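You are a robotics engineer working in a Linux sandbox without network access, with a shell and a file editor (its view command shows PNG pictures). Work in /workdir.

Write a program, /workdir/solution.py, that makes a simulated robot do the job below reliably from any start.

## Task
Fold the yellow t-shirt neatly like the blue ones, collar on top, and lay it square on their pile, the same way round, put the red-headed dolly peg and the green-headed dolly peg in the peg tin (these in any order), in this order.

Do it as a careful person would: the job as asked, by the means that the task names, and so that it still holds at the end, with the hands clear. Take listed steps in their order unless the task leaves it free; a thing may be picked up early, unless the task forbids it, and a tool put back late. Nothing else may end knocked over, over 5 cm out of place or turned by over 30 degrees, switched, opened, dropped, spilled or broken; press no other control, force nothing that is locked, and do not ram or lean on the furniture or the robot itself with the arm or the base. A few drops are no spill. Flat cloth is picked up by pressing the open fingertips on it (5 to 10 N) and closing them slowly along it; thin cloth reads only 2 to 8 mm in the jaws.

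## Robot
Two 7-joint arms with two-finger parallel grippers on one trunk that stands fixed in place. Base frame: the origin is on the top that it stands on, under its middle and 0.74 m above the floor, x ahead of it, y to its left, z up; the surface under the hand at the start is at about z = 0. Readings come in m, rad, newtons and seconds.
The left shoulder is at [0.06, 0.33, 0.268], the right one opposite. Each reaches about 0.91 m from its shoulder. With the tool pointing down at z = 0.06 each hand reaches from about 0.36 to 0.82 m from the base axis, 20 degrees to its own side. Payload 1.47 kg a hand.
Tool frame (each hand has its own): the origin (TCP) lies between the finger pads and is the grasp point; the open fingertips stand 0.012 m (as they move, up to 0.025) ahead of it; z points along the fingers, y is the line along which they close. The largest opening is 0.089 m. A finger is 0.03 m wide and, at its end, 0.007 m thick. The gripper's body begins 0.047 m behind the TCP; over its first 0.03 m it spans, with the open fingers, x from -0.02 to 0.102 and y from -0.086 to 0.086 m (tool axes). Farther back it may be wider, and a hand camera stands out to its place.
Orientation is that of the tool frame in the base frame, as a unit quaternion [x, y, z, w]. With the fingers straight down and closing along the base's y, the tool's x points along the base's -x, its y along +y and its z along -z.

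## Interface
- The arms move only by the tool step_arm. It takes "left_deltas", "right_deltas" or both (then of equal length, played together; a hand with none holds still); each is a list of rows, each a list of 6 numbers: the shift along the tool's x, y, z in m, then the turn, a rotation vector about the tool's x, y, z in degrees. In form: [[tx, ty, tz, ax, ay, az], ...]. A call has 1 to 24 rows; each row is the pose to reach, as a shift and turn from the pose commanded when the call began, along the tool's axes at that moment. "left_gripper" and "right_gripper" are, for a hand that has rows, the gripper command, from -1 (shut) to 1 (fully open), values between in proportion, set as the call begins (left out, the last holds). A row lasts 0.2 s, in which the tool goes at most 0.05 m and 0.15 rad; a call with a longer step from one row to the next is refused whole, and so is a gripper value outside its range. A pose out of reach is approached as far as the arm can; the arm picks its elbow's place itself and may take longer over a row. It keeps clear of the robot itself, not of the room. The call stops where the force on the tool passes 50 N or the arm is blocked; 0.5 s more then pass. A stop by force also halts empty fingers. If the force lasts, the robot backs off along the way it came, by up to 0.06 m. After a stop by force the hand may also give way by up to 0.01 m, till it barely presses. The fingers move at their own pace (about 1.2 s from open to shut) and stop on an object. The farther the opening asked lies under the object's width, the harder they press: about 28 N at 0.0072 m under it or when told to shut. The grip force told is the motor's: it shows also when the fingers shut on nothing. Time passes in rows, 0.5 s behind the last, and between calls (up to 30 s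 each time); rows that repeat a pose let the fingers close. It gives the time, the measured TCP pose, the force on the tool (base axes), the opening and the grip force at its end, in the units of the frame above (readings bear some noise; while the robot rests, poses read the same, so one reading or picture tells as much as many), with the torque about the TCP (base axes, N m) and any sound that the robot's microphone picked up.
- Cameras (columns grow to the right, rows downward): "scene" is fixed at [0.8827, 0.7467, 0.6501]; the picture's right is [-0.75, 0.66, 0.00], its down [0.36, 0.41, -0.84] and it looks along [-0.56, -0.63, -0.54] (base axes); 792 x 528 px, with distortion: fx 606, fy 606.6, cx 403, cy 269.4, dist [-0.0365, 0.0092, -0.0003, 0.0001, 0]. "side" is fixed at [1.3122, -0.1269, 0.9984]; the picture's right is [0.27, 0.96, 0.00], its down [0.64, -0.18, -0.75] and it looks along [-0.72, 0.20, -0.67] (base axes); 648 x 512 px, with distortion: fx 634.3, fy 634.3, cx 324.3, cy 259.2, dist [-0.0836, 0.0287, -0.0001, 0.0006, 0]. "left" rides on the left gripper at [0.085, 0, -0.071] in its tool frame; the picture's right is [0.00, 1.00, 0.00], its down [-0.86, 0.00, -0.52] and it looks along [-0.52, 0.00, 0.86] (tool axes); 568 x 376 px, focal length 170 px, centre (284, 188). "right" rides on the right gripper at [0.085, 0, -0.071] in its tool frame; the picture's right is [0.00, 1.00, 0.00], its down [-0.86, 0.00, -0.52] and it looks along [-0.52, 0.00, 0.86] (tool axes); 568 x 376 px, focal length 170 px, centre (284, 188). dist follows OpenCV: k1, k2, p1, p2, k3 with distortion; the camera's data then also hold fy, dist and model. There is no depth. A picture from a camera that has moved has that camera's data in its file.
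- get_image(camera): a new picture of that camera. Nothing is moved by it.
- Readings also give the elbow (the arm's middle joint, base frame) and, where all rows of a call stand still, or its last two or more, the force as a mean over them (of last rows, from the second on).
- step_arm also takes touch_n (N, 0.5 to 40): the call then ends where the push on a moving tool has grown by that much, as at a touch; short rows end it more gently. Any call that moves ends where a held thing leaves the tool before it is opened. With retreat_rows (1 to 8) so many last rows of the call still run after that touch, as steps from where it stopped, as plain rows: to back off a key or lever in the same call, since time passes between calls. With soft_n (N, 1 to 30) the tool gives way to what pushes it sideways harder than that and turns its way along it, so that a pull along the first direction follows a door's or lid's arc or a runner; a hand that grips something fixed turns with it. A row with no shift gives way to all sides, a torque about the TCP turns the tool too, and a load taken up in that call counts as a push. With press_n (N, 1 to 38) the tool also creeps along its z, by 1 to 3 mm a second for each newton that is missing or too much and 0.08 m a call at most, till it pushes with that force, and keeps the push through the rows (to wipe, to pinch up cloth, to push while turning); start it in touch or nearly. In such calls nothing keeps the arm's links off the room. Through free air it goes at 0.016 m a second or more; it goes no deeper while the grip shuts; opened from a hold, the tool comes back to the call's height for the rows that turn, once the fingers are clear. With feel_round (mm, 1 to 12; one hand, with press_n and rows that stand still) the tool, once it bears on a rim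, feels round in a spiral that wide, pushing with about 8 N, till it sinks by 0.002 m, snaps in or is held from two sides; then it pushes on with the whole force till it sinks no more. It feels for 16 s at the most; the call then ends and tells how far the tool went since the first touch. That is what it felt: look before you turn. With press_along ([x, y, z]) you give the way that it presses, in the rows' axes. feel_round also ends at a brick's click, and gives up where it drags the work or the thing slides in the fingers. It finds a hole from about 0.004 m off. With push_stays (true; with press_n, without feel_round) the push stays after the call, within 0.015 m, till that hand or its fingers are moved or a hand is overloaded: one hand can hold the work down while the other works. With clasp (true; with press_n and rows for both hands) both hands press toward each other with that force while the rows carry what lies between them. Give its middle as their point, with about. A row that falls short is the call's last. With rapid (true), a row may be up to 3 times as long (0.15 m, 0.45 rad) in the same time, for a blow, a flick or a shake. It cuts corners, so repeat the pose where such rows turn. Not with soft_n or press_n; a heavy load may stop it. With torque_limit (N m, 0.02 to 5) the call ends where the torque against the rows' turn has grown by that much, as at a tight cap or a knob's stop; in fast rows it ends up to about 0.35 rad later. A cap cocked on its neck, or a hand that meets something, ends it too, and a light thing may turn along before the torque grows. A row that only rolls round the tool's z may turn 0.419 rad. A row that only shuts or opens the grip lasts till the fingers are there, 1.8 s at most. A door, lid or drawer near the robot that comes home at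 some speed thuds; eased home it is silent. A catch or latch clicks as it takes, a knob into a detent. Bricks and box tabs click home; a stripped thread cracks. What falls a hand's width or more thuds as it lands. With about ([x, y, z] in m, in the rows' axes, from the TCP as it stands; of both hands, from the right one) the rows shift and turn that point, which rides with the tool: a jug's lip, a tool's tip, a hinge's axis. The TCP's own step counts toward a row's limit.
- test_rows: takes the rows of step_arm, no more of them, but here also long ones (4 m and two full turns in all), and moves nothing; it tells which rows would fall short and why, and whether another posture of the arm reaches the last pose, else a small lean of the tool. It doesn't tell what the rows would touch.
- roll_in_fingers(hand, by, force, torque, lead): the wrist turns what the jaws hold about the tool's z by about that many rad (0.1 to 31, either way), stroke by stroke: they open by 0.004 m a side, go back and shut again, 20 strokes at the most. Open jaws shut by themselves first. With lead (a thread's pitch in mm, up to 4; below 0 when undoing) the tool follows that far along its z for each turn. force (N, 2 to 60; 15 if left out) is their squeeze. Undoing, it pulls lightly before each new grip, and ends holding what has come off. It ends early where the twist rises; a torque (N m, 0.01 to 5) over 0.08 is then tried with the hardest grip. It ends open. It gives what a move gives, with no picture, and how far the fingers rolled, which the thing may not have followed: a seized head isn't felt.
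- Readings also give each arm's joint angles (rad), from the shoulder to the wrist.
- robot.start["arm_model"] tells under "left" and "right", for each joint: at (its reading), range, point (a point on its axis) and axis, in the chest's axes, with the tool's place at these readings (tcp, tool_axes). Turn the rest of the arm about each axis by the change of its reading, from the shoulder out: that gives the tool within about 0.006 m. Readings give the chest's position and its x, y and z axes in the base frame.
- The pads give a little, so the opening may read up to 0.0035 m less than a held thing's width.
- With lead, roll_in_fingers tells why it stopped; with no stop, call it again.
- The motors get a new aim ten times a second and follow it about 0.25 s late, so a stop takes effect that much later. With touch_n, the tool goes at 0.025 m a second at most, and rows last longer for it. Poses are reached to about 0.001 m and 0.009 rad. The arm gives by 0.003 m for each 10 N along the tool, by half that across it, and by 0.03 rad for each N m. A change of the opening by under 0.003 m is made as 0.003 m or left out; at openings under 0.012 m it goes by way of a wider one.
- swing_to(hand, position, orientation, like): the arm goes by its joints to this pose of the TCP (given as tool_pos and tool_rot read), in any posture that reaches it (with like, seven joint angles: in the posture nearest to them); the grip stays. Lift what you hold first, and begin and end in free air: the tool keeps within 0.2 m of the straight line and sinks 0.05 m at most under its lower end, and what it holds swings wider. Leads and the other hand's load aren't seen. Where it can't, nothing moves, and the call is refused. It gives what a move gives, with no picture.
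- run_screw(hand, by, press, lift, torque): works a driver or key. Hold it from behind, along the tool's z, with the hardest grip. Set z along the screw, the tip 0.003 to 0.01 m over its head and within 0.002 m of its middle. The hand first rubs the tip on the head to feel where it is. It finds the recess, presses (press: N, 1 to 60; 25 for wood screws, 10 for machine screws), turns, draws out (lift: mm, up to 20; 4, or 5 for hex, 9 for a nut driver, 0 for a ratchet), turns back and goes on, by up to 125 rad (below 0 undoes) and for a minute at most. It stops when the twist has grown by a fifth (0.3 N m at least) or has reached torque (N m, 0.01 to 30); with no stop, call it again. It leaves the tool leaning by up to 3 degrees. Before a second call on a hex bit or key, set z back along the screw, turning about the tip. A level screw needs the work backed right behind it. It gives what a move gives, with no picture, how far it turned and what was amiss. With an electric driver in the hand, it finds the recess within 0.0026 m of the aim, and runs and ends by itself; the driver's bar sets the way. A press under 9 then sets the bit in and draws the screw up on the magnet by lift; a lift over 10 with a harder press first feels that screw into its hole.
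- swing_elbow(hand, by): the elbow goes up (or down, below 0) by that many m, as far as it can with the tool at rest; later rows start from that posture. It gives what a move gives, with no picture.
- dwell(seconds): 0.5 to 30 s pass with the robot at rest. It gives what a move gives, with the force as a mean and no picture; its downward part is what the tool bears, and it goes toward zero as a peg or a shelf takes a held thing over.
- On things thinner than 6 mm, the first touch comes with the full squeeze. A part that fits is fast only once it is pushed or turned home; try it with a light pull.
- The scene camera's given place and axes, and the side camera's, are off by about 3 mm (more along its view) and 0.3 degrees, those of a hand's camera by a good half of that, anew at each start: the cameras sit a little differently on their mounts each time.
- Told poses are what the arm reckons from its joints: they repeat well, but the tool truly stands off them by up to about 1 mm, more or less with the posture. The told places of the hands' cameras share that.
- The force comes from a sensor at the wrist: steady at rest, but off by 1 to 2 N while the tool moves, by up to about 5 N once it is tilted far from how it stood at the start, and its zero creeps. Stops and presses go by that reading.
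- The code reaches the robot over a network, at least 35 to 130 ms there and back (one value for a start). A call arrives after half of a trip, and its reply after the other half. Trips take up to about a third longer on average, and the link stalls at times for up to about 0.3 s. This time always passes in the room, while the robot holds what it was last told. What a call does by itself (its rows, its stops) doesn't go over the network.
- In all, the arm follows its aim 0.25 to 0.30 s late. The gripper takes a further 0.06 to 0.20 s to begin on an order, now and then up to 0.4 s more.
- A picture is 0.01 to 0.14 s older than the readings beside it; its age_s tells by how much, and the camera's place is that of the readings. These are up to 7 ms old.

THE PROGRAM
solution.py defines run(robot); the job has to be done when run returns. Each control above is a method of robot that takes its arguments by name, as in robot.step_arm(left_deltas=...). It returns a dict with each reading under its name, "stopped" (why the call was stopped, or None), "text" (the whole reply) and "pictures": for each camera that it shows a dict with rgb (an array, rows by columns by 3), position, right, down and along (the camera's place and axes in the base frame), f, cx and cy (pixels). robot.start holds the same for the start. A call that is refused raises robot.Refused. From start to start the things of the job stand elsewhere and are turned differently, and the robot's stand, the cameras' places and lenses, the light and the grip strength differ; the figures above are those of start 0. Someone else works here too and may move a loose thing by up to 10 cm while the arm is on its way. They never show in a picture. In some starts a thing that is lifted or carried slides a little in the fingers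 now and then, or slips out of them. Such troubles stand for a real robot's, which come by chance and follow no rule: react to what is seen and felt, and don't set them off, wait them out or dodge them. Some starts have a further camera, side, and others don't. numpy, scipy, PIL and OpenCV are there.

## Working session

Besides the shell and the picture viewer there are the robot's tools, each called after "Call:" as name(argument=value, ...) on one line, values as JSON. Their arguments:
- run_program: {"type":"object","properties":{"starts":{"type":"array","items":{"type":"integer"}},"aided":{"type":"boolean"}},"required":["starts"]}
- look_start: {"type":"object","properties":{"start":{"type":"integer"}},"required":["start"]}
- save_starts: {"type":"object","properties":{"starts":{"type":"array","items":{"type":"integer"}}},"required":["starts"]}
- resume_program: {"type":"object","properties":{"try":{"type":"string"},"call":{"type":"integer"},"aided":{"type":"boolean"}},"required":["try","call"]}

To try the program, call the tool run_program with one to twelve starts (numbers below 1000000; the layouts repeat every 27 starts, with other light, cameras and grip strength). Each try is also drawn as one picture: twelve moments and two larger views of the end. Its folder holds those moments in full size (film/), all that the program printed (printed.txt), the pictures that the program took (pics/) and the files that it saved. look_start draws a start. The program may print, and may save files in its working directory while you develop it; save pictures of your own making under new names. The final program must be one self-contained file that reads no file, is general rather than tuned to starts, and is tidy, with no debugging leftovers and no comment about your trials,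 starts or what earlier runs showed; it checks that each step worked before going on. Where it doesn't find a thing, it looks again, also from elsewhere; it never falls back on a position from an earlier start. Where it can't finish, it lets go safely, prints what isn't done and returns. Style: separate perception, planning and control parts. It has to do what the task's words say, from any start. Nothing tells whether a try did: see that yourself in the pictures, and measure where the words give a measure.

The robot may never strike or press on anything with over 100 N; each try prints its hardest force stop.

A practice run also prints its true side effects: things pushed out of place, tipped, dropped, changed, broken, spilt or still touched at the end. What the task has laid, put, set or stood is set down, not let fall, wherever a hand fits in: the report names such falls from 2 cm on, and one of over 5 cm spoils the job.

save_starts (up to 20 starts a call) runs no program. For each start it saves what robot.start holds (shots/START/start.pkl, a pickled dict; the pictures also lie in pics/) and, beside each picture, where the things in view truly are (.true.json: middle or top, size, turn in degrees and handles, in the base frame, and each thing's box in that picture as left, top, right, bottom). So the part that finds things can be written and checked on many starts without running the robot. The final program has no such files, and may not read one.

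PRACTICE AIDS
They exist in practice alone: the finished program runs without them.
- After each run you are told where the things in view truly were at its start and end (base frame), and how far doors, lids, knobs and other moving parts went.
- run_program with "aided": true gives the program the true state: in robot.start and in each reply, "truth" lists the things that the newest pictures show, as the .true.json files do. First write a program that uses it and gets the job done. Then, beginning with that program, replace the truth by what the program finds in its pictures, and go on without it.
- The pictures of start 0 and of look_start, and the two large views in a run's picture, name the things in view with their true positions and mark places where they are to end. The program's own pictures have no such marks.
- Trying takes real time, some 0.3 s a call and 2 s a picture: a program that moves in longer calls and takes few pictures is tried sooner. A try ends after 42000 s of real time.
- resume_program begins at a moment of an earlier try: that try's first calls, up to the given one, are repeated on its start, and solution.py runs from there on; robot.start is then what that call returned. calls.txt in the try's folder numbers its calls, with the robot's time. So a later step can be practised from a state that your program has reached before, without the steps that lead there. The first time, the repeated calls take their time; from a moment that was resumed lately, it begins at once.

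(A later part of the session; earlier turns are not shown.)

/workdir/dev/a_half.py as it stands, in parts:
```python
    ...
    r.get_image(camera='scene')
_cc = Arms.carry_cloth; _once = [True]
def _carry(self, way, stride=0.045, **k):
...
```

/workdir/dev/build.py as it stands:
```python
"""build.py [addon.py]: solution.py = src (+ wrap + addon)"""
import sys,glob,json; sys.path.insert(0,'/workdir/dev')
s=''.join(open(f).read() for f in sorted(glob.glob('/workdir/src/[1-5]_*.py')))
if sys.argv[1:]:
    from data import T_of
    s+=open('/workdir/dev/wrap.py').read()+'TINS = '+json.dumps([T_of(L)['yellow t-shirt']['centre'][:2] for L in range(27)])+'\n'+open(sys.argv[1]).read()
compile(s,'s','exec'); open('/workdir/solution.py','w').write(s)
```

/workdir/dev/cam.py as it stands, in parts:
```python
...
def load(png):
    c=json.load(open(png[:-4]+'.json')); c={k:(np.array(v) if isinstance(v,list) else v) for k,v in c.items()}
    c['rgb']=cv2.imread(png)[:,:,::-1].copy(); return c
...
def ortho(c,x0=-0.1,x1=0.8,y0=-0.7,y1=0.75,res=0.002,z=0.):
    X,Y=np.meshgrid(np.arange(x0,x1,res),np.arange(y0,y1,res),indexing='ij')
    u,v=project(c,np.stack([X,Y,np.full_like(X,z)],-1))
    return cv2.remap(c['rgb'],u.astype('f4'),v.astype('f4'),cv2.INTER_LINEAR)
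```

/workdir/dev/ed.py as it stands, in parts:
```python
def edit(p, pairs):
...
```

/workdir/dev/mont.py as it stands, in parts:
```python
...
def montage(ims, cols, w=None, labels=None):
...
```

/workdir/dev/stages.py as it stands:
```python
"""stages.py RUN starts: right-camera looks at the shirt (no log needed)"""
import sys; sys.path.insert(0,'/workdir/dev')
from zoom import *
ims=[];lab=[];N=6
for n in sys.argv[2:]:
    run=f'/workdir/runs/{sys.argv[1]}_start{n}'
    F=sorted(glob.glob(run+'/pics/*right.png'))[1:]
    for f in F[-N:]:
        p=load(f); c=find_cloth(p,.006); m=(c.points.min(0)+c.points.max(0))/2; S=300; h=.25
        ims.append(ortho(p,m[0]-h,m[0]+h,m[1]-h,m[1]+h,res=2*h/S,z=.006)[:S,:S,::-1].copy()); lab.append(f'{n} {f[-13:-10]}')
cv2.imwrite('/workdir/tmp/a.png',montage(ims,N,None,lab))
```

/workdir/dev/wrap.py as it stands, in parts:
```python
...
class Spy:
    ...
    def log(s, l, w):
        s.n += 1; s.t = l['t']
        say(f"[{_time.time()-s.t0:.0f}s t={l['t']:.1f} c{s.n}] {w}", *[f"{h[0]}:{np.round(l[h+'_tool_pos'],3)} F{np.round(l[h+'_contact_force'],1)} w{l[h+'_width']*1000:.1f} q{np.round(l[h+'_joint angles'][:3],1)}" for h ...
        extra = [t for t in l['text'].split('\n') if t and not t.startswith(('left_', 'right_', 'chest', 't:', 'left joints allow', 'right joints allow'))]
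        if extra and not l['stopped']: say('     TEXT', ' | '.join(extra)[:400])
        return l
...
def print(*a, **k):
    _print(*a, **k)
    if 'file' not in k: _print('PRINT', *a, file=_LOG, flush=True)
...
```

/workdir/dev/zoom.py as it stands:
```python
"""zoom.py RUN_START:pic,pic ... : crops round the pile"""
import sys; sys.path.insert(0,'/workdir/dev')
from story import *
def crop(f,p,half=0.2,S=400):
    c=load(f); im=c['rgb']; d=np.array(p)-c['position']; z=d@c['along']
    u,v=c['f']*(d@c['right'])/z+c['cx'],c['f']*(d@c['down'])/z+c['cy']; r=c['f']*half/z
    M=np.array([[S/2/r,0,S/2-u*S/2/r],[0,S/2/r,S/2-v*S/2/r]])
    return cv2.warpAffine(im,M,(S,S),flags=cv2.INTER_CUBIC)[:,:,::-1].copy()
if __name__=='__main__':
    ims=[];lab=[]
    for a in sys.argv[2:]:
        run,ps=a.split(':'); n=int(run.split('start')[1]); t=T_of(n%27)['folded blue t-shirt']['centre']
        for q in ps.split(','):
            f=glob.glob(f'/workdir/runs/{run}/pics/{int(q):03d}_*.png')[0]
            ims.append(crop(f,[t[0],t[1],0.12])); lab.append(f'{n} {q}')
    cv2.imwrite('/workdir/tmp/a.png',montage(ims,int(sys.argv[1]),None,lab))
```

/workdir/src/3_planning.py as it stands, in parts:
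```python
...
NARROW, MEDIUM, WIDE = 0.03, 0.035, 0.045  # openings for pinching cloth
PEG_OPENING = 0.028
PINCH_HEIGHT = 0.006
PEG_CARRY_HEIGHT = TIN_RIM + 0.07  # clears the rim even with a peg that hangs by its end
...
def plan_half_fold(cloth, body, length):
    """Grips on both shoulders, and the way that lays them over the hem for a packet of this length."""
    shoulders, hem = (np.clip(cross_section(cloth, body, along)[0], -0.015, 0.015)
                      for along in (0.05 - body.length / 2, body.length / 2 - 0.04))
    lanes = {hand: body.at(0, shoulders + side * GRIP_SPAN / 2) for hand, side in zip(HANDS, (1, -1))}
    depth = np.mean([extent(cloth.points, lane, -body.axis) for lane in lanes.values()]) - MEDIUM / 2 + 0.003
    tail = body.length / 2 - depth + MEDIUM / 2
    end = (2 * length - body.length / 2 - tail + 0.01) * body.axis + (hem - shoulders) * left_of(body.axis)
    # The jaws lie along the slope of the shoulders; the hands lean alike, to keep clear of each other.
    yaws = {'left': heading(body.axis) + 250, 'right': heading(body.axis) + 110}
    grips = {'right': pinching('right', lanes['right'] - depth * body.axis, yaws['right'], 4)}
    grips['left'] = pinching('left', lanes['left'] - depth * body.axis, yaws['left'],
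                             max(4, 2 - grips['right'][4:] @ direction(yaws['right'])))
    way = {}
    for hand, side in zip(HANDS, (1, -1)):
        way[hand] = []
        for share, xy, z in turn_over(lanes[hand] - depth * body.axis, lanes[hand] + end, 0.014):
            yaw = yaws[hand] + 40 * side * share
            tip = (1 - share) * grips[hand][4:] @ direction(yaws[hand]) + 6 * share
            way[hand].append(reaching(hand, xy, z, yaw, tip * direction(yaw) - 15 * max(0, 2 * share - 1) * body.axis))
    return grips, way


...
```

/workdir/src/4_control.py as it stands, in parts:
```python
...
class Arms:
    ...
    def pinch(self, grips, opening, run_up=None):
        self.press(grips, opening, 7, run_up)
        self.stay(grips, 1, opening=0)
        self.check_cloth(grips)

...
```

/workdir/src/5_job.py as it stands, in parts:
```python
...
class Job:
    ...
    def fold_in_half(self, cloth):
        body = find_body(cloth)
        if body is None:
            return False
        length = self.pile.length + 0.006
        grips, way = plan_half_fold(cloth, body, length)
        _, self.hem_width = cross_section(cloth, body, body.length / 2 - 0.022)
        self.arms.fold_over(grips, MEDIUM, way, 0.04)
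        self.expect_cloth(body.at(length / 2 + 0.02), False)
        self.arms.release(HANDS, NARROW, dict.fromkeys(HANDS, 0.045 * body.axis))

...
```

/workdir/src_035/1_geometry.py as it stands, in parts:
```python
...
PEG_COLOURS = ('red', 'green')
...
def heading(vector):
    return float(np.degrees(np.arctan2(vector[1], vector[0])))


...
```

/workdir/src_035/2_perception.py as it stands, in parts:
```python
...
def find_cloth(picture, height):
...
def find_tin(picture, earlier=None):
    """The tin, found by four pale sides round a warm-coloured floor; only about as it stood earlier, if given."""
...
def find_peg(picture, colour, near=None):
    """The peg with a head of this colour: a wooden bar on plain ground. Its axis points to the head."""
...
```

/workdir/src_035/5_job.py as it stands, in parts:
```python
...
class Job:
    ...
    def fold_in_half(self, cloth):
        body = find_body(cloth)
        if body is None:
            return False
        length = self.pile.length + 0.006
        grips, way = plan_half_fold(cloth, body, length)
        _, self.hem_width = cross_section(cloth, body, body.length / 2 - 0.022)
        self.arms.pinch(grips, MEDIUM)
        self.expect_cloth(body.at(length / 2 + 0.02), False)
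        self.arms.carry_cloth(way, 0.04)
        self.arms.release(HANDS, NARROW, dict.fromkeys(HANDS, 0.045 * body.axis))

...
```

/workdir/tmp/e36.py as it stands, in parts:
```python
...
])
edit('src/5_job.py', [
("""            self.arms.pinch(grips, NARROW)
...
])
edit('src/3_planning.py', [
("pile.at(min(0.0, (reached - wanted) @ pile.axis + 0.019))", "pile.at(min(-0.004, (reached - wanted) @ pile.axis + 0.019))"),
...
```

Call:
resume_program(try="035_start147", call=43, aided=true)

```text
start 147: the program ran to its end; ended at 140 s after 22 calls; force stops 0; side effects: none; picture: runs/037_start147/film.png
truly, at the start (base frame, m): yellow t-shirt middle [0.425, -0.161, 0.032], its own corners (two of the hem, then the upper outer ends) [[0.39, -0.089, 0.001], [0.425, -0.153, 0.001], [0.352, -0.245, 0.001], [0.475, -0.08, 0.001]], the middle of its top edge [0.436, -0.247, 0.005], 21% lying open; red-headed dolly peg middle [0.54, 0.205, 0.016], turned 96.0 degrees; peg tin top [0.442, 0.205, 0.012], turned 90.0 degrees; green-headed dolly peg middle [0.641, 0.194, 0.016], turned -129.0 degrees; peg tin middle [0.442, 0.205, 0.031], turned 90.0 degrees; peg board middle [0.52, 0.205, 0.004], turned 90.0 degrees; folded blue t-shirt middle [0.531, 0.405, 0.039], turned 93.0 degrees
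truly, at the end (base frame, m): yellow t-shirt middle [0.486, -0.066, 0.017], its own corners (two of the hem, then the upper outer ends) [[0.553, -0.04, 0.01], [0.557, -0.086, 0.009], [0.556, -0.115, 0.028], [0.527, -0.019, 0.013]], the middle of its top edge [0.461, -0.062, 0.045], 21% lying open; red-headed dolly peg middle [0.54, 0.205, 0.016], turned 96.0 degrees; peg tin top [0.442, 0.205, 0.012], turned 90.0 degrees; green-headed dolly peg middle [0.641, 0.194, 0.016], turned -129.0 degrees; peg tin middle [0.442, 0.205, 0.031], turned 90.0 degrees; folded blue t-shirt middle [0.531, 0.405, 0.039], turned 93.0 degrees; peg board middle [0.52, 0.205, 0.004], turned 90.0 degrees; folded blue t-shirt middle [0.53, 0.412, 0.018], turned 90.0 degrees; linen board middle [0.532, 0.41, 0.004], turned 92.0 degrees
A move on the shirt failed: lost (practice)
result False
```

```bash
cd /workdir && grep -v truth runs/037_start147/log.txt | cut -c1-200; python3 dev/stages.py 037 147
```

```text
[9s t=98.1 c1] fold_in_half/fold_over/pinch/press l:[0.147 0.016 0.032] F[0.4 0.4 0.7] w35.7 q[-0.1 -1.   1.6] r:[ 0.145 -0.125  0.032] F[-0.2  0.   0.5] w34.9 q[ 1.  -0.4  0.3] 
[25s t=99.4 c2] fold_in_half/fold_over/pinch/press/stay l:[0.148 0.015 0.029] F[0.6 1.  4.9] w35.7 q[-0.1 -1.   1.6] r:[ 0.146 -0.123  0.028] F[ 1.1 -1.5  7.5] w35.3 q[ 1.  -0.4  0.3] 
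[108s t=105.1 c3] fold_in_half/fold_over/pinch/stay l:[0.148 0.014 0.029] F[0.2 0.2 5.5] w3.6 q[-0.2 -0.9  1.6] r:[ 0.146 -0.122  0.029] F[0.  0.7 7.5] w4.8 q[ 1.  -0.4  0.3] 
[129s t=106.6 c4] fold_in_half/fold_over l:[0.168 0.016 0.057] F[0.2 0.6 0.1] w2.1 q[-0.2 -0.9  1.5] r:[ 0.166 -0.125  0.058] F[0.  0.1 0. ] w4.4 q[ 0.9 -0.5  0.2] 
[151s t=108.2 c5] fold_in_half/fold_over l:[0.168 0.016 0.057] F[0.1 0.4 0. ] w19.9 q[-0.2 -0.9  1.5] r:[ 0.166 -0.125  0.058] F[-0.3 -0.3 -0.1] w4.4 q[ 0.9 -0.5  0.2] 
[182s t=110.7 c6] fold_in_half/fold_over l:[0.259 0.016 0.162] F[0.7 0.6 0.1] w19.9 q[-0.4 -0.9  1.2] r:[ 0.261 -0.125  0.161] F[-0.2 -0.2 -0.1] w4.4 q[ 0.7 -0.6  0.1] 
[203s t=112.4 c7] fold_in_half/fold_over l:[0.259 0.016 0.162] F[0.5 0.5 0.1] w0.0 q[-0.4 -0.9  1.2] r:[ 0.261 -0.125  0.161] F[-0.5  0.1 -0.1] w4.4 q[ 0.7 -0.6  0.1] 
   c8 photo scene
[230s t=114.3 c9] fold_in_half/fold_over l:[0.145 0.018 0.039] F[0.4 0.4 0.5] w0.0 q[-0.1 -0.9  1.5] r:[ 0.144 -0.125  0.039] F[0.5 0.  1.1] w4.4 q[ 1.  -0.4  0.3] 
PRINT A move on the shirt failed: lost (practice)
[243s t=115.2 c10] let_go l:[0.145 0.016 0.039] F[0.3 0.3 0.4] w0.0 q[-0.1 -0.9  1.5] r:[ 0.145 -0.125  0.04 ] F[ 0.1 -0.4  0.6] w4.4 q[ 1.  -0.4  0.3] 
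[267s t=117.7 c11] let_go/release l:[0.145 0.018 0.129] F[0.4 0.5 0.3] w34.9 q[ 0.  -1.   1.2] r:[ 0.145 -0.125  0.13 ] F[-0.4  0.   0.2] w34.4 q[ 1.  -0.8  0.2] 
[269s t=120.0 c12] look_at_cloth/search/look_from l:[0.35  0.299 0.27 ] F[0.3 0.3 0.2] w88.4 q[-0.1 -0.7  0.2] r:[ 0.294 -0.05   0.358] F[ 0.  -0.2 -0.1] w88.8 q[ 1.1 -0.5 -0.1] 
   c13 photo right
       find_cloth  cloth area 0.066 hem (0.538 -0.053 a5 L0.000 W0.164) body (0.334 -0.106 a5 L0.416 W0.164) packet None cpu 0.04
[279s t=122.8 c14] fold_in_half/fold_over/pinch/press l:[ 0.209 -0.03   0.033] F[0.1 0.3 1.5] w34.9 q[-0.5 -0.7  1.8] r:[ 0.22  -0.17   0.031] F[-0.3  0.2  0.3] w34.9 q[ 0.8 -0.4 -0.1] 
[296s t=124.1 c15] fold_in_half/fold_over/pinch/press/stay l:[ 0.21  -0.03   0.031] F[-0.4  0.7  3.6] w34.9 q[-0.5 -0.7  1.8] r:[ 0.222 -0.169  0.027] F[ 0.7 -1.4  6.6] w35.3 q[ 0.8 -0.3 -0.1] 
[313s t=125.4 c16] fold_in_half/fold_over/pinch/press/stay l:[ 0.21 -0.03  0.03] F[-0.5  1.6  6.2] w35.3 q[-0.5 -0.7  1.8] r:[ 0.221 -0.169  0.026] F[ 1.1 -1.5  7.5] w35.7 q[ 0.8 -0.3 -0.1] 
[419s t=131.1 c17] fold_in_half/fold_over/pinch/stay l:[ 0.21  -0.031  0.031] F[1.3 0.3 8. ] w6.7 q[-0.6 -0.7  1.8] r:[ 0.222 -0.168  0.027] F[0.8 1.2 6.7] w2.1 q[ 0.8 -0.4 -0.1] 
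[481s t=134.4 c18] fold_in_half/fold_over/carry_cloth l:[ 0.496 -0.006  0.041] F[-0.8  0.2  5.2] w4.8 q[-1.8 -1.   2.1] r:[ 0.506 -0.152  0.036] F[-0.1  0.1  1. ] w2.1 q[ 0.5  0.5 -0.2] 
[528s t=137.7 c19] fold_in_half/release l:[ 0.541 -0.001  0.13 ] F[ 0.6 -0.2  0.3] w30.0 q[-1.9 -0.9  2. ] r:[ 0.552 -0.148  0.126] F[-0.1 -0.2  0.2] w30.0 q[ 0.5  0.5 -0.3] 
[530s t=139.6 c20] look_at_cloth/search/look_from l:[0.349 0.299 0.27 ] F[0.5 0.  0.7] w88.4 q[-0.6 -0.8  0.5] r:[ 0.431 -0.095  0.273] F[0.  0.3 0.2] w88.8 q[ 0.7 -0.3 -0.1] 
   c21 photo right
       find_cloth  cloth area 0.030 hem (0.559 -0.061 a4 L0.000 W0.162) body None packet None cpu 0.04
PRINT result False
   c22 photo scene
```

View /workdir/tmp/a.png

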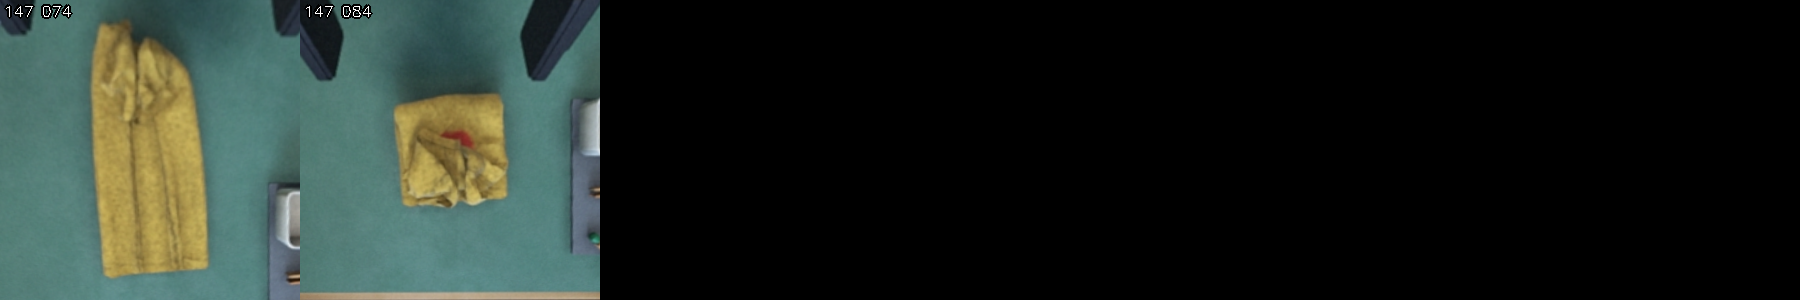

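```bash
cd /workdir && cp src_035/4_control.py src_035/5_job.py src/; python3 - <<'EOF'
import glob,re
for f in sorted(glob.glob('/workdir/runs/02[0-2]*/log.txt')):
    L=[l for l in open(f) if 'fold_in_half' in l]
    g=lambda l:(re.findall(r' w([0-9.]+) ',l))
    a=[l for l in L if 'pinch/stay' in l]; b=[l for l in L if 'carry_cloth' in l]
    if a and b: print(f[14:26], g(a[0]), g(b[0]), re.findall(r'F\[[^\]]* ([0-9.]+) ?\]',a[0]), re.findall(r'(0\.0\d+) *\] F',a[0]))
EOF
```

```text
020_start101 ['4.8', '4.0'] ['4.3', '4.0'] ['7.7', '6.1'] ['0.029', '0.028']
020_start103 ['3.1', '2.3'] ['2.9', '2.3'] ['8.', '6.'] ['0.029', '0.028']
020_start105 ['2.8', '3.6'] ['2.8', '3.6'] ['7.5', '6.6'] ['0.029', '0.029']
020_start106 ['4.1', '3.6'] ['4.1', '3.6'] ['7.6', '4.9'] ['0.029', '0.029']
020_start81/ ['4.4', '3.6'] ['4.0', '3.6'] ['7.5', '6.1'] ['0.029', '0.029']
020_start86/ ['4.0', '4.0'] ['2.9', '4.0'] ['7.3', '6.3'] ['0.029', '0.028']
020_start90/ ['3.6', '4.0'] ['3.2', '3.6'] ['8.1', '10.1'] ['0.03', '0.03']
020_start92/ ['6.0', '4.3'] ['4.3', '4.3'] ['6.9', '5.2'] ['0.028', '0.029']
020_start96/ ['5.6', '4.1'] ['3.6', '3.6'] ['6.9', '8.1'] ['0.029', '0.029']
020_start98/ ['5.0', '3.6'] ['4.0', '2.5'] ['8.2', '9.4'] ['0.031', '0.031']
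020_start99/ ['3.7', '3.7'] ['3.3', '3.7'] ['6.4', '6.7'] ['0.029', '0.029']
021_start110 ['3.6', '4.3'] ['3.2', '4.0'] ['7.5', '6.2'] ['0.029', '0.029']
021_start111 ['2.7', '2.7'] ['2.7', '2.4'] ['9.', '6.1'] ['0.029', '0.029']
021_start114 ['4.4', '4.4'] ['3.6', '4.4'] ['6.7', '6.3'] ['0.03', '0.029']
021_start115 ['3.7', '4.1'] ['3.1', '4.4'] ['8.2', '4.6'] ['0.03', '0.029']
021_start116 ['2.4', '3.5'] ['2.4', '3.5'] ['6.', '4.8'] ['0.029', '0.029']
021_start117 ['2.9', '4.3'] ['2.9', '4.1'] ['6.9', '8.4'] ['0.029', '0.029']
021_start119 ['4.0', '4.0'] ['3.6', '3.6'] ['7.9', '4.5'] ['0.029', '0.03']
021_start121 ['3.2', '3.5'] ['3.2', '3.5'] ['6.2', '8.7'] ['0.029', '0.029']
021_start122 ['3.1', '4.4'] ['3.1', '3.9'] ['6.2', '5.'] ['0.029', '0.029']
021_start124 ['3.5', '4.0'] ['3.3', '3.5'] ['6.7', '7.9'] ['0.03', '0.029']
021_start126 ['4.9', '5.2'] ['4.3', '5.2'] ['6.7', '5.2'] ['0.029', '0.03']
021_start131 ['3.6', '3.6'] ['3.6', '3.6'] ['5.8', '5.8'] ['0.03', '0.029']
022_start108 ['3.3', '4.8'] ['3.3', '4.5'] ['7.4', '7.'] ['0.029', '0.029']
022_start109 ['4.3', '3.6'] ['4.1', '3.6'] ['4.5', '9.8'] ['0.031', '0.03']
022_start111 ['4.9', '3.5'] ['4.3', '3.5'] ['8.5', '7.1'] ['0.029', '0.029']
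022_start112 ['4.0', '4.0'] ['4.0', '4.0'] ['7.2', '7.7'] ['0.03', '0.029']
022_start118 ['2.8', '4.0'] ['2.4', '4.0'] ['7.3', '7.3'] ['0.03', '0.03']
022_start119 ['3.2', '3.6'] ['2.7', '3.2'] ['6.8', '8.4'] ['0.029', '0.029']
022_start120 ['3.7', '4.0'] ['1.9', '4.0'] ['6.6', '7.'] ['0.028', '0.029']
022_start122 ['3.9', '3.6'] ['3.9', '3.6'] ['7.1', '7.1'] ['0.029', '0.029']
022_start124 ['3.3', '3.5'] ['2.9', '3.5'] ['7.5', '6.3'] ['0.03', '0.029']
022_start127 ['4.8', '4.8'] ['4.4', '4.4'] ['7.5', '7.6'] ['0.03', '0.029']
022_start129 ['2.4', '3.6'] ['2.4', '3.2'] ['5.6', '7.'] ['0.03', '0.029']
022_start134 ['3.7', '4.7'] ['3.7', '4.3'] ['7.1', '4.9'] ['0.029', '0.03']
```

```bash
cd /workdir && python3 - <<'EOF'
s=open('dev/a_half.py').read()
s=s[:s.index('_cc = Arms')]+'''MEDIUM = 0.045
'''
open('dev/a_half.py','w').write(s)
EOF
python3 dev/build.py dev/a_half.py
```

```text
(no output)
```

Call:
resume_program(try="035_start147", call=43, aided=true)

```text
start 147: the program ran to its end; ended at 112 s after 8 calls; force stops 0; side effects: none; picture: runs/038_start147/film.png
truly, at the start (base frame, m): yellow t-shirt middle [0.425, -0.161, 0.032], its own corners (two of the hem, then the upper outer ends) [[0.39, -0.089, 0.001], [0.425, -0.153, 0.001], [0.352, -0.245, 0.001], [0.475, -0.08, 0.001]], the middle of its top edge [0.436, -0.247, 0.005], 21% lying open; red-headed dolly peg middle [0.54, 0.205, 0.016], turned 96.0 degrees; peg tin top [0.442, 0.205, 0.012], turned 90.0 degrees; green-headed dolly peg middle [0.641, 0.194, 0.016], turned -129.0 degrees; peg tin middle [0.442, 0.205, 0.031], turned 90.0 degrees; peg board middle [0.52, 0.205, 0.004], turned 90.0 degrees; folded blue t-shirt middle [0.531, 0.405, 0.039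], turned 93.0 degrees
truly, at the end (base frame, m): yellow t-shirt middle [0.458, -0.054, 0.014], its own corners (two of the hem, then the upper outer ends) [[0.525, -0.033, 0.008], [0.524, -0.075, 0.008], [0.492, -0.081, 0.01], [0.465, -0.025, 0.021]], the middle of its top edge [0.574, -0.058, 0.002], 26% lying open; red-headed dolly peg middle [0.54, 0.205, 0.016], turned 96.0 degrees; peg tin top [0.442, 0.205, 0.012], turned 90.0 degrees; green-headed dolly peg middle [0.641, 0.194, 0.016], turned -129.0 degrees; peg tin middle [0.442, 0.205, 0.031], turned 90.0 degrees; folded blue t-shirt middle [0.531, 0.405, 0.039], turned 93.0 degrees; peg board middle [0.52, 0.205, 0.004], turned 90.0 degrees; folded blue t-shirt middle [0.53, 0.412, 0.018], turned 90.0 degrees; linen board middle [0.532, 0.41, 0.004], turned 92.0 degrees
result True
```

```bash
cd /workdir && grep -v truth runs/038_start147/log.txt | cut -c1-200; cat > tmp/t10.py <<'EOF'
import sys; sys.path.insert(0,'/workdir/dev')
from zoom import *
ims=[];lab=[]
for run in sys.argv[1:]:
    f=sorted(glob.glob(f'/workdir/runs/{run}*/pics/*right.png'))[-1]
    p=load(f); c=find_cloth(p,.01); m=(c.points.min(0)+c.points.max(0))/2; S=400; h=.15
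    ims.append(ortho(p,m[0]-h,m[0]+h,m[1]-h,m[1]+h,res=2*h/S,z=.01)[:S,:S,::-1].copy()); lab.append(run)
cv2.imwrite('/workdir/tmp/a.png',montage(ims,4,None,lab))
EOF
python3 tmp/t10.py 036 038
```

```text
[8s t=97.9 c1] fold_in_half/pinch/press l:[0.152 0.016 0.032] F[0.3 0.4 0.3] w45.1 q[-0.2 -0.9  1.6] r:[ 0.15  -0.125  0.032] F[-0.2  0.1  0.2] w45.6 q[ 1.  -0.4  0.2] 
[26s t=99.2 c2] fold_in_half/pinch/press/stay l:[0.153 0.015 0.028] F[1.  1.  5.1] w45.6 q[-0.2 -0.9  1.6] r:[ 0.151 -0.124  0.027] F[ 1.  -1.7  6.6] w46.0 q[ 1.  -0.4  0.2] 
[78s t=101.9 c3] fold_in_half/pinch/stay l:[0.152 0.014 0.029] F[ 0.  -0.8  7.5] w4.4 q[-0.2 -0.9  1.6] r:[ 0.151 -0.122  0.029] F[0.7 0.2 9.6] w5.3 q[ 1.  -0.4  0.2] 
[162s t=106.0 c4] fold_in_half/carry_cloth l:[0.558 0.02  0.037] F[-0.2 -0.1  2.7] w4.0 q[-2.  -1.1  2.1] r:[ 0.558 -0.129  0.035] F[-0.4  0.2  3.8] w4.4 q[ 0.4  0.6 -0.1] 
[198s t=108.5 c5] fold_in_half/release l:[0.601 0.021 0.126] F[-0.1  0.   0. ] w30.0 q[-2.1 -1.1  2. ] r:[ 0.601 -0.128  0.125] F[-0.1  0.2 -0.2] w29.6 q[ 0.4  0.6 -0.2] 
[202s t=111.3 c6] look_at_cloth/search/look_from l:[0.351 0.3   0.272] F[0.  0.1 0.9] w88.8 q[-0.6 -0.8  0.6] r:[ 0.435 -0.058  0.274] F[-0.4  0.   0. ] w88.8 q[ 0.6 -0.3  0.1] 
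   c7 photo right
       find_cloth  cloth area 0.040 hem (0.568 -0.055 a3 L0.000 W0.160) body None packet (0.466 -0.055 a-178 L0.221 W0.180) cpu 0.05
PRINT result True
   c8 photo scene
```

View /workdir/tmp/a.png

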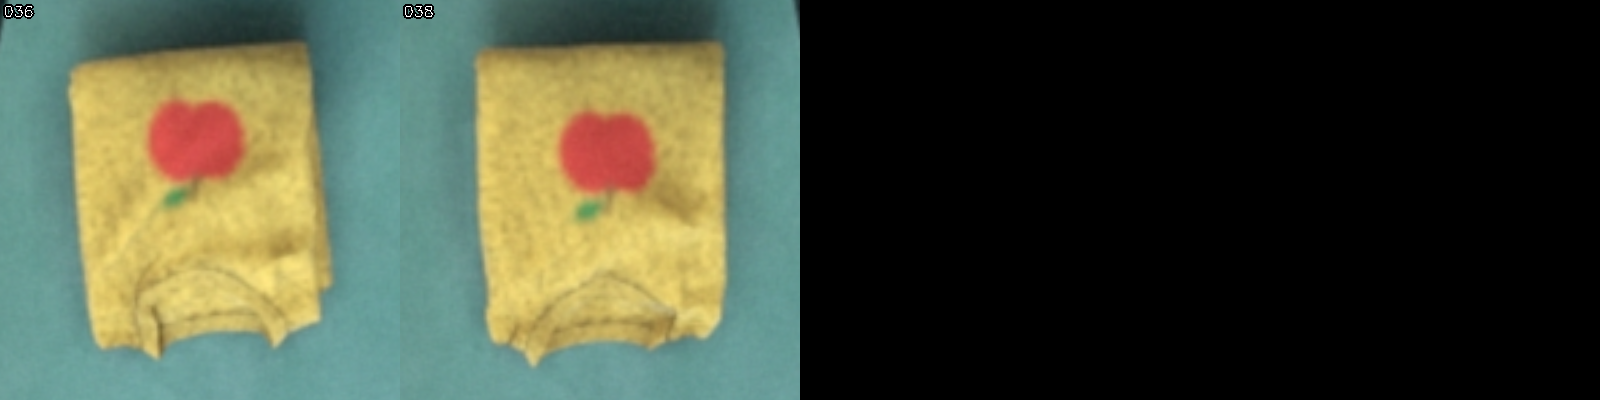

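```bash
cd /workdir && cat > tmp/e39.py <<'EOF'
import sys; sys.path.insert(0,'dev')
from ed import edit
edit('src/3_planning.py', [
("PEG_OPENING = 0.028\n", "SHOULDER_OPENING, PEG_OPENING = 0.042, 0.028\n"),
("for lane in lanes.values()]) - MEDIUM / 2 + 0.003", "for lane in lanes.values()]) - SHOULDER_OPENING / 2 + 0.003"),
("depth + MEDIUM / 2", "depth + SHOULDER_OPENING / 2"),
])
edit('src/5_job.py', [
("self.arms.pinch(grips, MEDIUM)", "self.arms.pinch(grips, SHOULDER_OPENING)"),
("0.045 * body.axis", "0.054 * body.axis"),
])
EOF
python3 tmp/e39.py; sed -i '/^MEDIUM = /d' dev/a_half.py; python3 dev/build.py dev/a_half.py; grep -n "MEDIUM\|WIDE" src/*.py
```

```text
src/3_planning.py:4:NARROW, MEDIUM, WIDE = 0.03, 0.035, 0.045  # openings for pinching cloth
src/3_planning.py:334:    xy = packet.centre + (extent(cloth.points, packet.centre, outward) - WIDE / 2 + 0.004) * outward
src/4_control.py:177:        self.release([hand for hand in HANDS if hand in holding or self.pose(hand)[2] < 0.15] or HANDS, MEDIUM)
src/5_job.py:119:        self.arms.release(['left'], WIDE, {'left': 0.02 * unit(pull)})
src/5_job.py:130:        arms.release(HANDS, WIDE)
src/5_job.py:168:            self.arms.release(HANDS, MEDIUM, strokes)
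src/5_job.py:253:        self.arms.pinch(grips, WIDE)
src/5_job.py:255:        self.arms.release(['left'], WIDE)
```

Call:
resume_program(try="035_start147", call=43, aided=true)

```text
start 147: the program ran to its end; ended at 112 s after 8 calls; force stops 0; side effects: none; picture: runs/039_start147/film.png
truly, at the start (base frame, m): yellow t-shirt middle [0.425, -0.161, 0.032], its own corners (two of the hem, then the upper outer ends) [[0.39, -0.089, 0.001], [0.425, -0.153, 0.001], [0.352, -0.245, 0.001], [0.475, -0.08, 0.001]], the middle of its top edge [0.436, -0.247, 0.005], 21% lying open; red-headed dolly peg middle [0.54, 0.205, 0.016], turned 96.0 degrees; peg tin top [0.442, 0.205, 0.012], turned 90.0 degrees; green-headed dolly peg middle [0.641, 0.194, 0.016], turned -129.0 degrees; peg tin middle [0.442, 0.205, 0.031], turned 90.0 degrees; peg board middle [0.52, 0.205, 0.004], turned 90.0 degrees; folded blue t-shirt middle [0.531, 0.405, 0.039], turned 93.0 degrees
truly, at the end (base frame, m): yellow t-shirt middle [0.462, -0.055, 0.014], its own corners (two of the hem, then the upper outer ends) [[0.536, -0.035, 0.009], [0.535, -0.076, 0.008], [0.489, -0.125, 0.015], [0.467, -0.024, 0.019]], the middle of its top edge [0.577, -0.061, 0.002], 26% lying open; red-headed dolly peg middle [0.54, 0.205, 0.016], turned 96.0 degrees; peg tin top [0.442, 0.205, 0.012], turned 90.0 degrees; green-headed dolly peg middle [0.641, 0.194, 0.016], turned -129.0 degrees; peg tin middle [0.442, 0.205, 0.031], turned 90.0 degrees; folded blue t-shirt middle [0.531, 0.405, 0.039], turned 93.0 degrees; peg board middle [0.52, 0.205, 0.004], turned 90.0 degrees; folded blue t-shirt middle [0.53, 0.412, 0.018], turned 90.0 degrees; linen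 board middle [0.532, 0.41, 0.004], turned 92.0 degrees
result True
```

```bash
cd /workdir && grep -v truth runs/039_start147/log.txt | cut -c1-200; python3 tmp/t10.py 036 038 039
```

```text
[9s t=98.1 c1] fold_in_half/pinch/press l:[0.15  0.015 0.032] F[0.4 0.5 0.7] w41.6 q[-0.2 -0.9  1.6] r:[ 0.148 -0.125  0.032] F[-0.3 -0.1  0.2] w42.4 q[ 1.  -0.4  0.2] 
[36s t=99.4 c2] fold_in_half/pinch/press/stay l:[0.152 0.015 0.028] F[1.  1.  6.5] w42.0 q[-0.2 -0.9  1.6] r:[ 0.149 -0.124  0.028] F[ 0.7 -1.2  5.6] w42.8 q[ 1.  -0.4  0.2] 
[110s t=102.1 c3] fold_in_half/pinch/stay l:[0.152 0.014 0.029] F[ 0.8 -0.6  8. ] w4.0 q[-0.2 -0.9  1.6] r:[ 0.15  -0.121  0.029] F[1.3 1.6 8. ] w4.0 q[ 1.  -0.4  0.2] 
[191s t=106.2 c4] fold_in_half/carry_cloth l:[0.559 0.02  0.039] F[0.2 0.1 1.6] w3.2 q[-2.  -1.1  2.1] r:[ 0.56  -0.128  0.036] F[-0.5  0.5  3.1] w4.0 q[ 0.5  0.6 -0.2] 
[215s t=108.7 c5] fold_in_half/release l:[0.613 0.02  0.128] F[0.3 0.1 0.1] w30.4 q[-2.2 -1.1  2.1] r:[ 0.613 -0.128  0.125] F[ 0.2 -0.1  0. ] w30.0 q[ 0.4  0.7 -0.2] 
[218s t=111.4 c6] look_at_cloth/search/look_from l:[0.351 0.3   0.271] F[ 0.  -0.1  0.5] w88.4 q[-0.7 -0.8  0.6] r:[ 0.435 -0.057  0.274] F[-0.1 -0.1 -0.3] w88.8 q[ 0.6 -0.2  0.1] 
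   c7 photo right
       find_cloth  cloth area 0.038 hem (0.569 -0.056 a-0 L0.000 W0.156) body None packet (0.472 -0.054 a180 L0.219 W0.177) cpu 0.05
PRINT result True
   c8 photo scene
```

View /workdir/tmp/a.png

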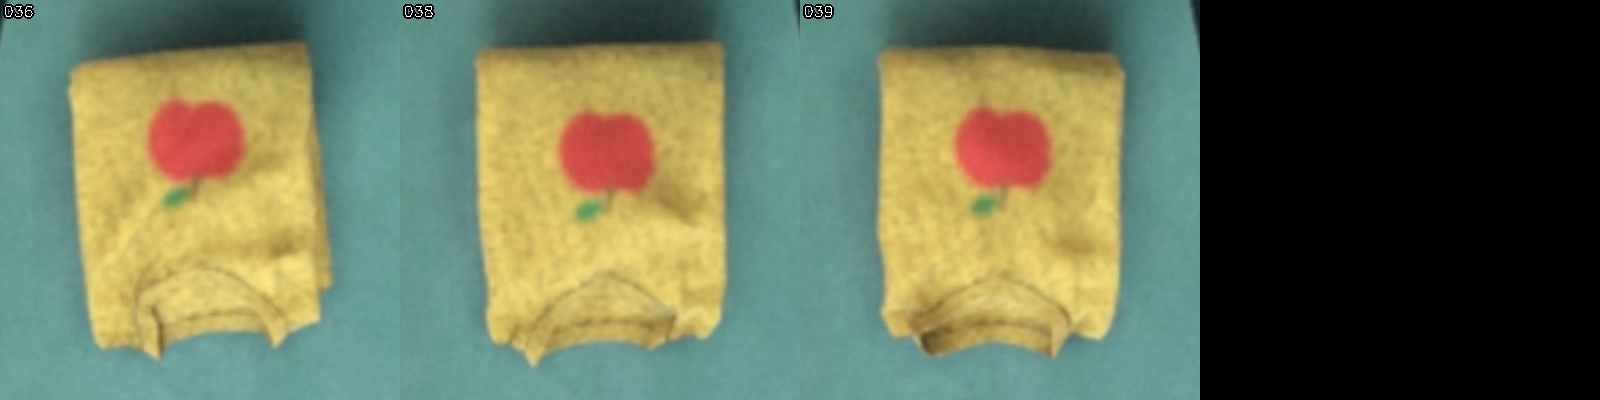

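```bash
cd /workdir; python3 - <<'EOF'
import sys; sys.path.insert(0,'/workdir/dev')
from zoom import *
ims=[];lab=[]
for n in (147,153):
    r=f'/workdir/runs/035_start{n}/pics/'
    for f in sorted(glob.glob(r+'*left.png'))[1:]:
        p=load(f)
        if p['position'][2]<.3: continue
        t=find_tin(p); print(n,f[-12:-9],t and (t.centre.round(3),heading(t.axis)), [(c,(lambda g:g and g.centre.round(3))(find_peg(p,c))) for c in PEG_COLOURS])
for f in sorted(glob.glob('/workdir/runs/035_start153/pics/*right.png'))[1:9]:
    ims.append(ortho(load(f),.05,.6,-.35,.35,res=.0016,z=.02)[:,:,::-1].copy()); lab.append(f[-13:-10])
cv2.imwrite('/workdir/tmp/a.png',montage(ims,4,None,lab))
EOF
```

```text
147 004 (array([0.447, 0.202]), 90.0) [('red', array([0.544, 0.204])), ('green', array([0.645, 0.193]))]
147 007 (array([0.444, 0.202]), 88.0) [('red', array([0.542, 0.203])), ('green', array([0.644, 0.191]))]
147 009 (array([0.444, 0.205]), 90.0) [('red', array([0.542, 0.205])), ('green', array([0.644, 0.194]))]
147 010 (array([0.444, 0.205]), 90.0) [('red', array([0.542, 0.205])), ('green', array([0.644, 0.194]))]
147 092 (array([0.444, 0.202]), 88.0) [('red', array([0.542, 0.203])), ('green', array([0.643, 0.191]))]
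147 106 (array([0.444, 0.202]), 88.0) [('red', array([0.542, 0.203])), ('green', array([0.644, 0.191]))]
147 108 (array([0.444, 0.205]), 90.0) [('red', array([0.542, 0.205])), ('green', array([0.643, 0.193]))]
147 109 (array([0.444, 0.205]), 90.0) [('red', array([0.542, 0.205])), ('green', array([0.643, 0.194]))]
147 124 (array([0.447, 0.205]), 90.0) [('red', array([0.461, 0.208])), ('green', array([0.644, 0.193]))]
147 125 (array([0.447, 0.205]), 90.0) [('red', array([0.461, 0.208])), ('green', array([0.644, 0.194]))]
147 140 (array([0.441, 0.211]), 90.0) [('red', array([0.459, 0.217])), ('green', None)]
153 004 (array([0.294, 0.232]), 92.0) [('red', array([0.371, 0.276])), ('green', array([0.494, 0.183]))]
153 007 (array([0.294, 0.238]), 92.0) [('red', array([0.372, 0.278])), ('green', array([0.494, 0.187]))]
153 009 (array([0.294, 0.229]), 94.0) [('red', array([0.371, 0.275])), ('green', array([0.494, 0.181]))]
153 010 (array([0.294, 0.232]), 92.0) [('red', array([0.371, 0.275])), ('green', array([0.493, 0.182]))]
153 088 (array([0.288, 0.247]), 86.0) [('red', array([0.373, 0.278])), ('green', array([0.495, 0.187]))]
153 102 (array([0.285, 0.244]), 88.0) [('red', array([0.371, 0.276])), ('green', array([0.494, 0.185]))]
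153 104 (array([0.285, 0.241]), 90.0) [('red', array([0.371, 0.276])), ('green', array([0.494, 0.183]))]
153 106 (array([0.285, 0.241]), 90.0) [('red', array([0.371, 0.275])), ('green', array([0.494, 0.183]))]
153 121 (array([0.285, 0.241]), 90.0) [('red', array([0.298, 0.234])), ('green', array([0.494, 0.183]))]
153 122 (array([0.285, 0.241]), 90.0) [('red', array([0.298, 0.235])), ('green', array([0.494, 0.183]))]
153 137 (array([0.285, 0.238]), 90.0) [('red', array([0.298, 0.234])), ('green', None)]
```

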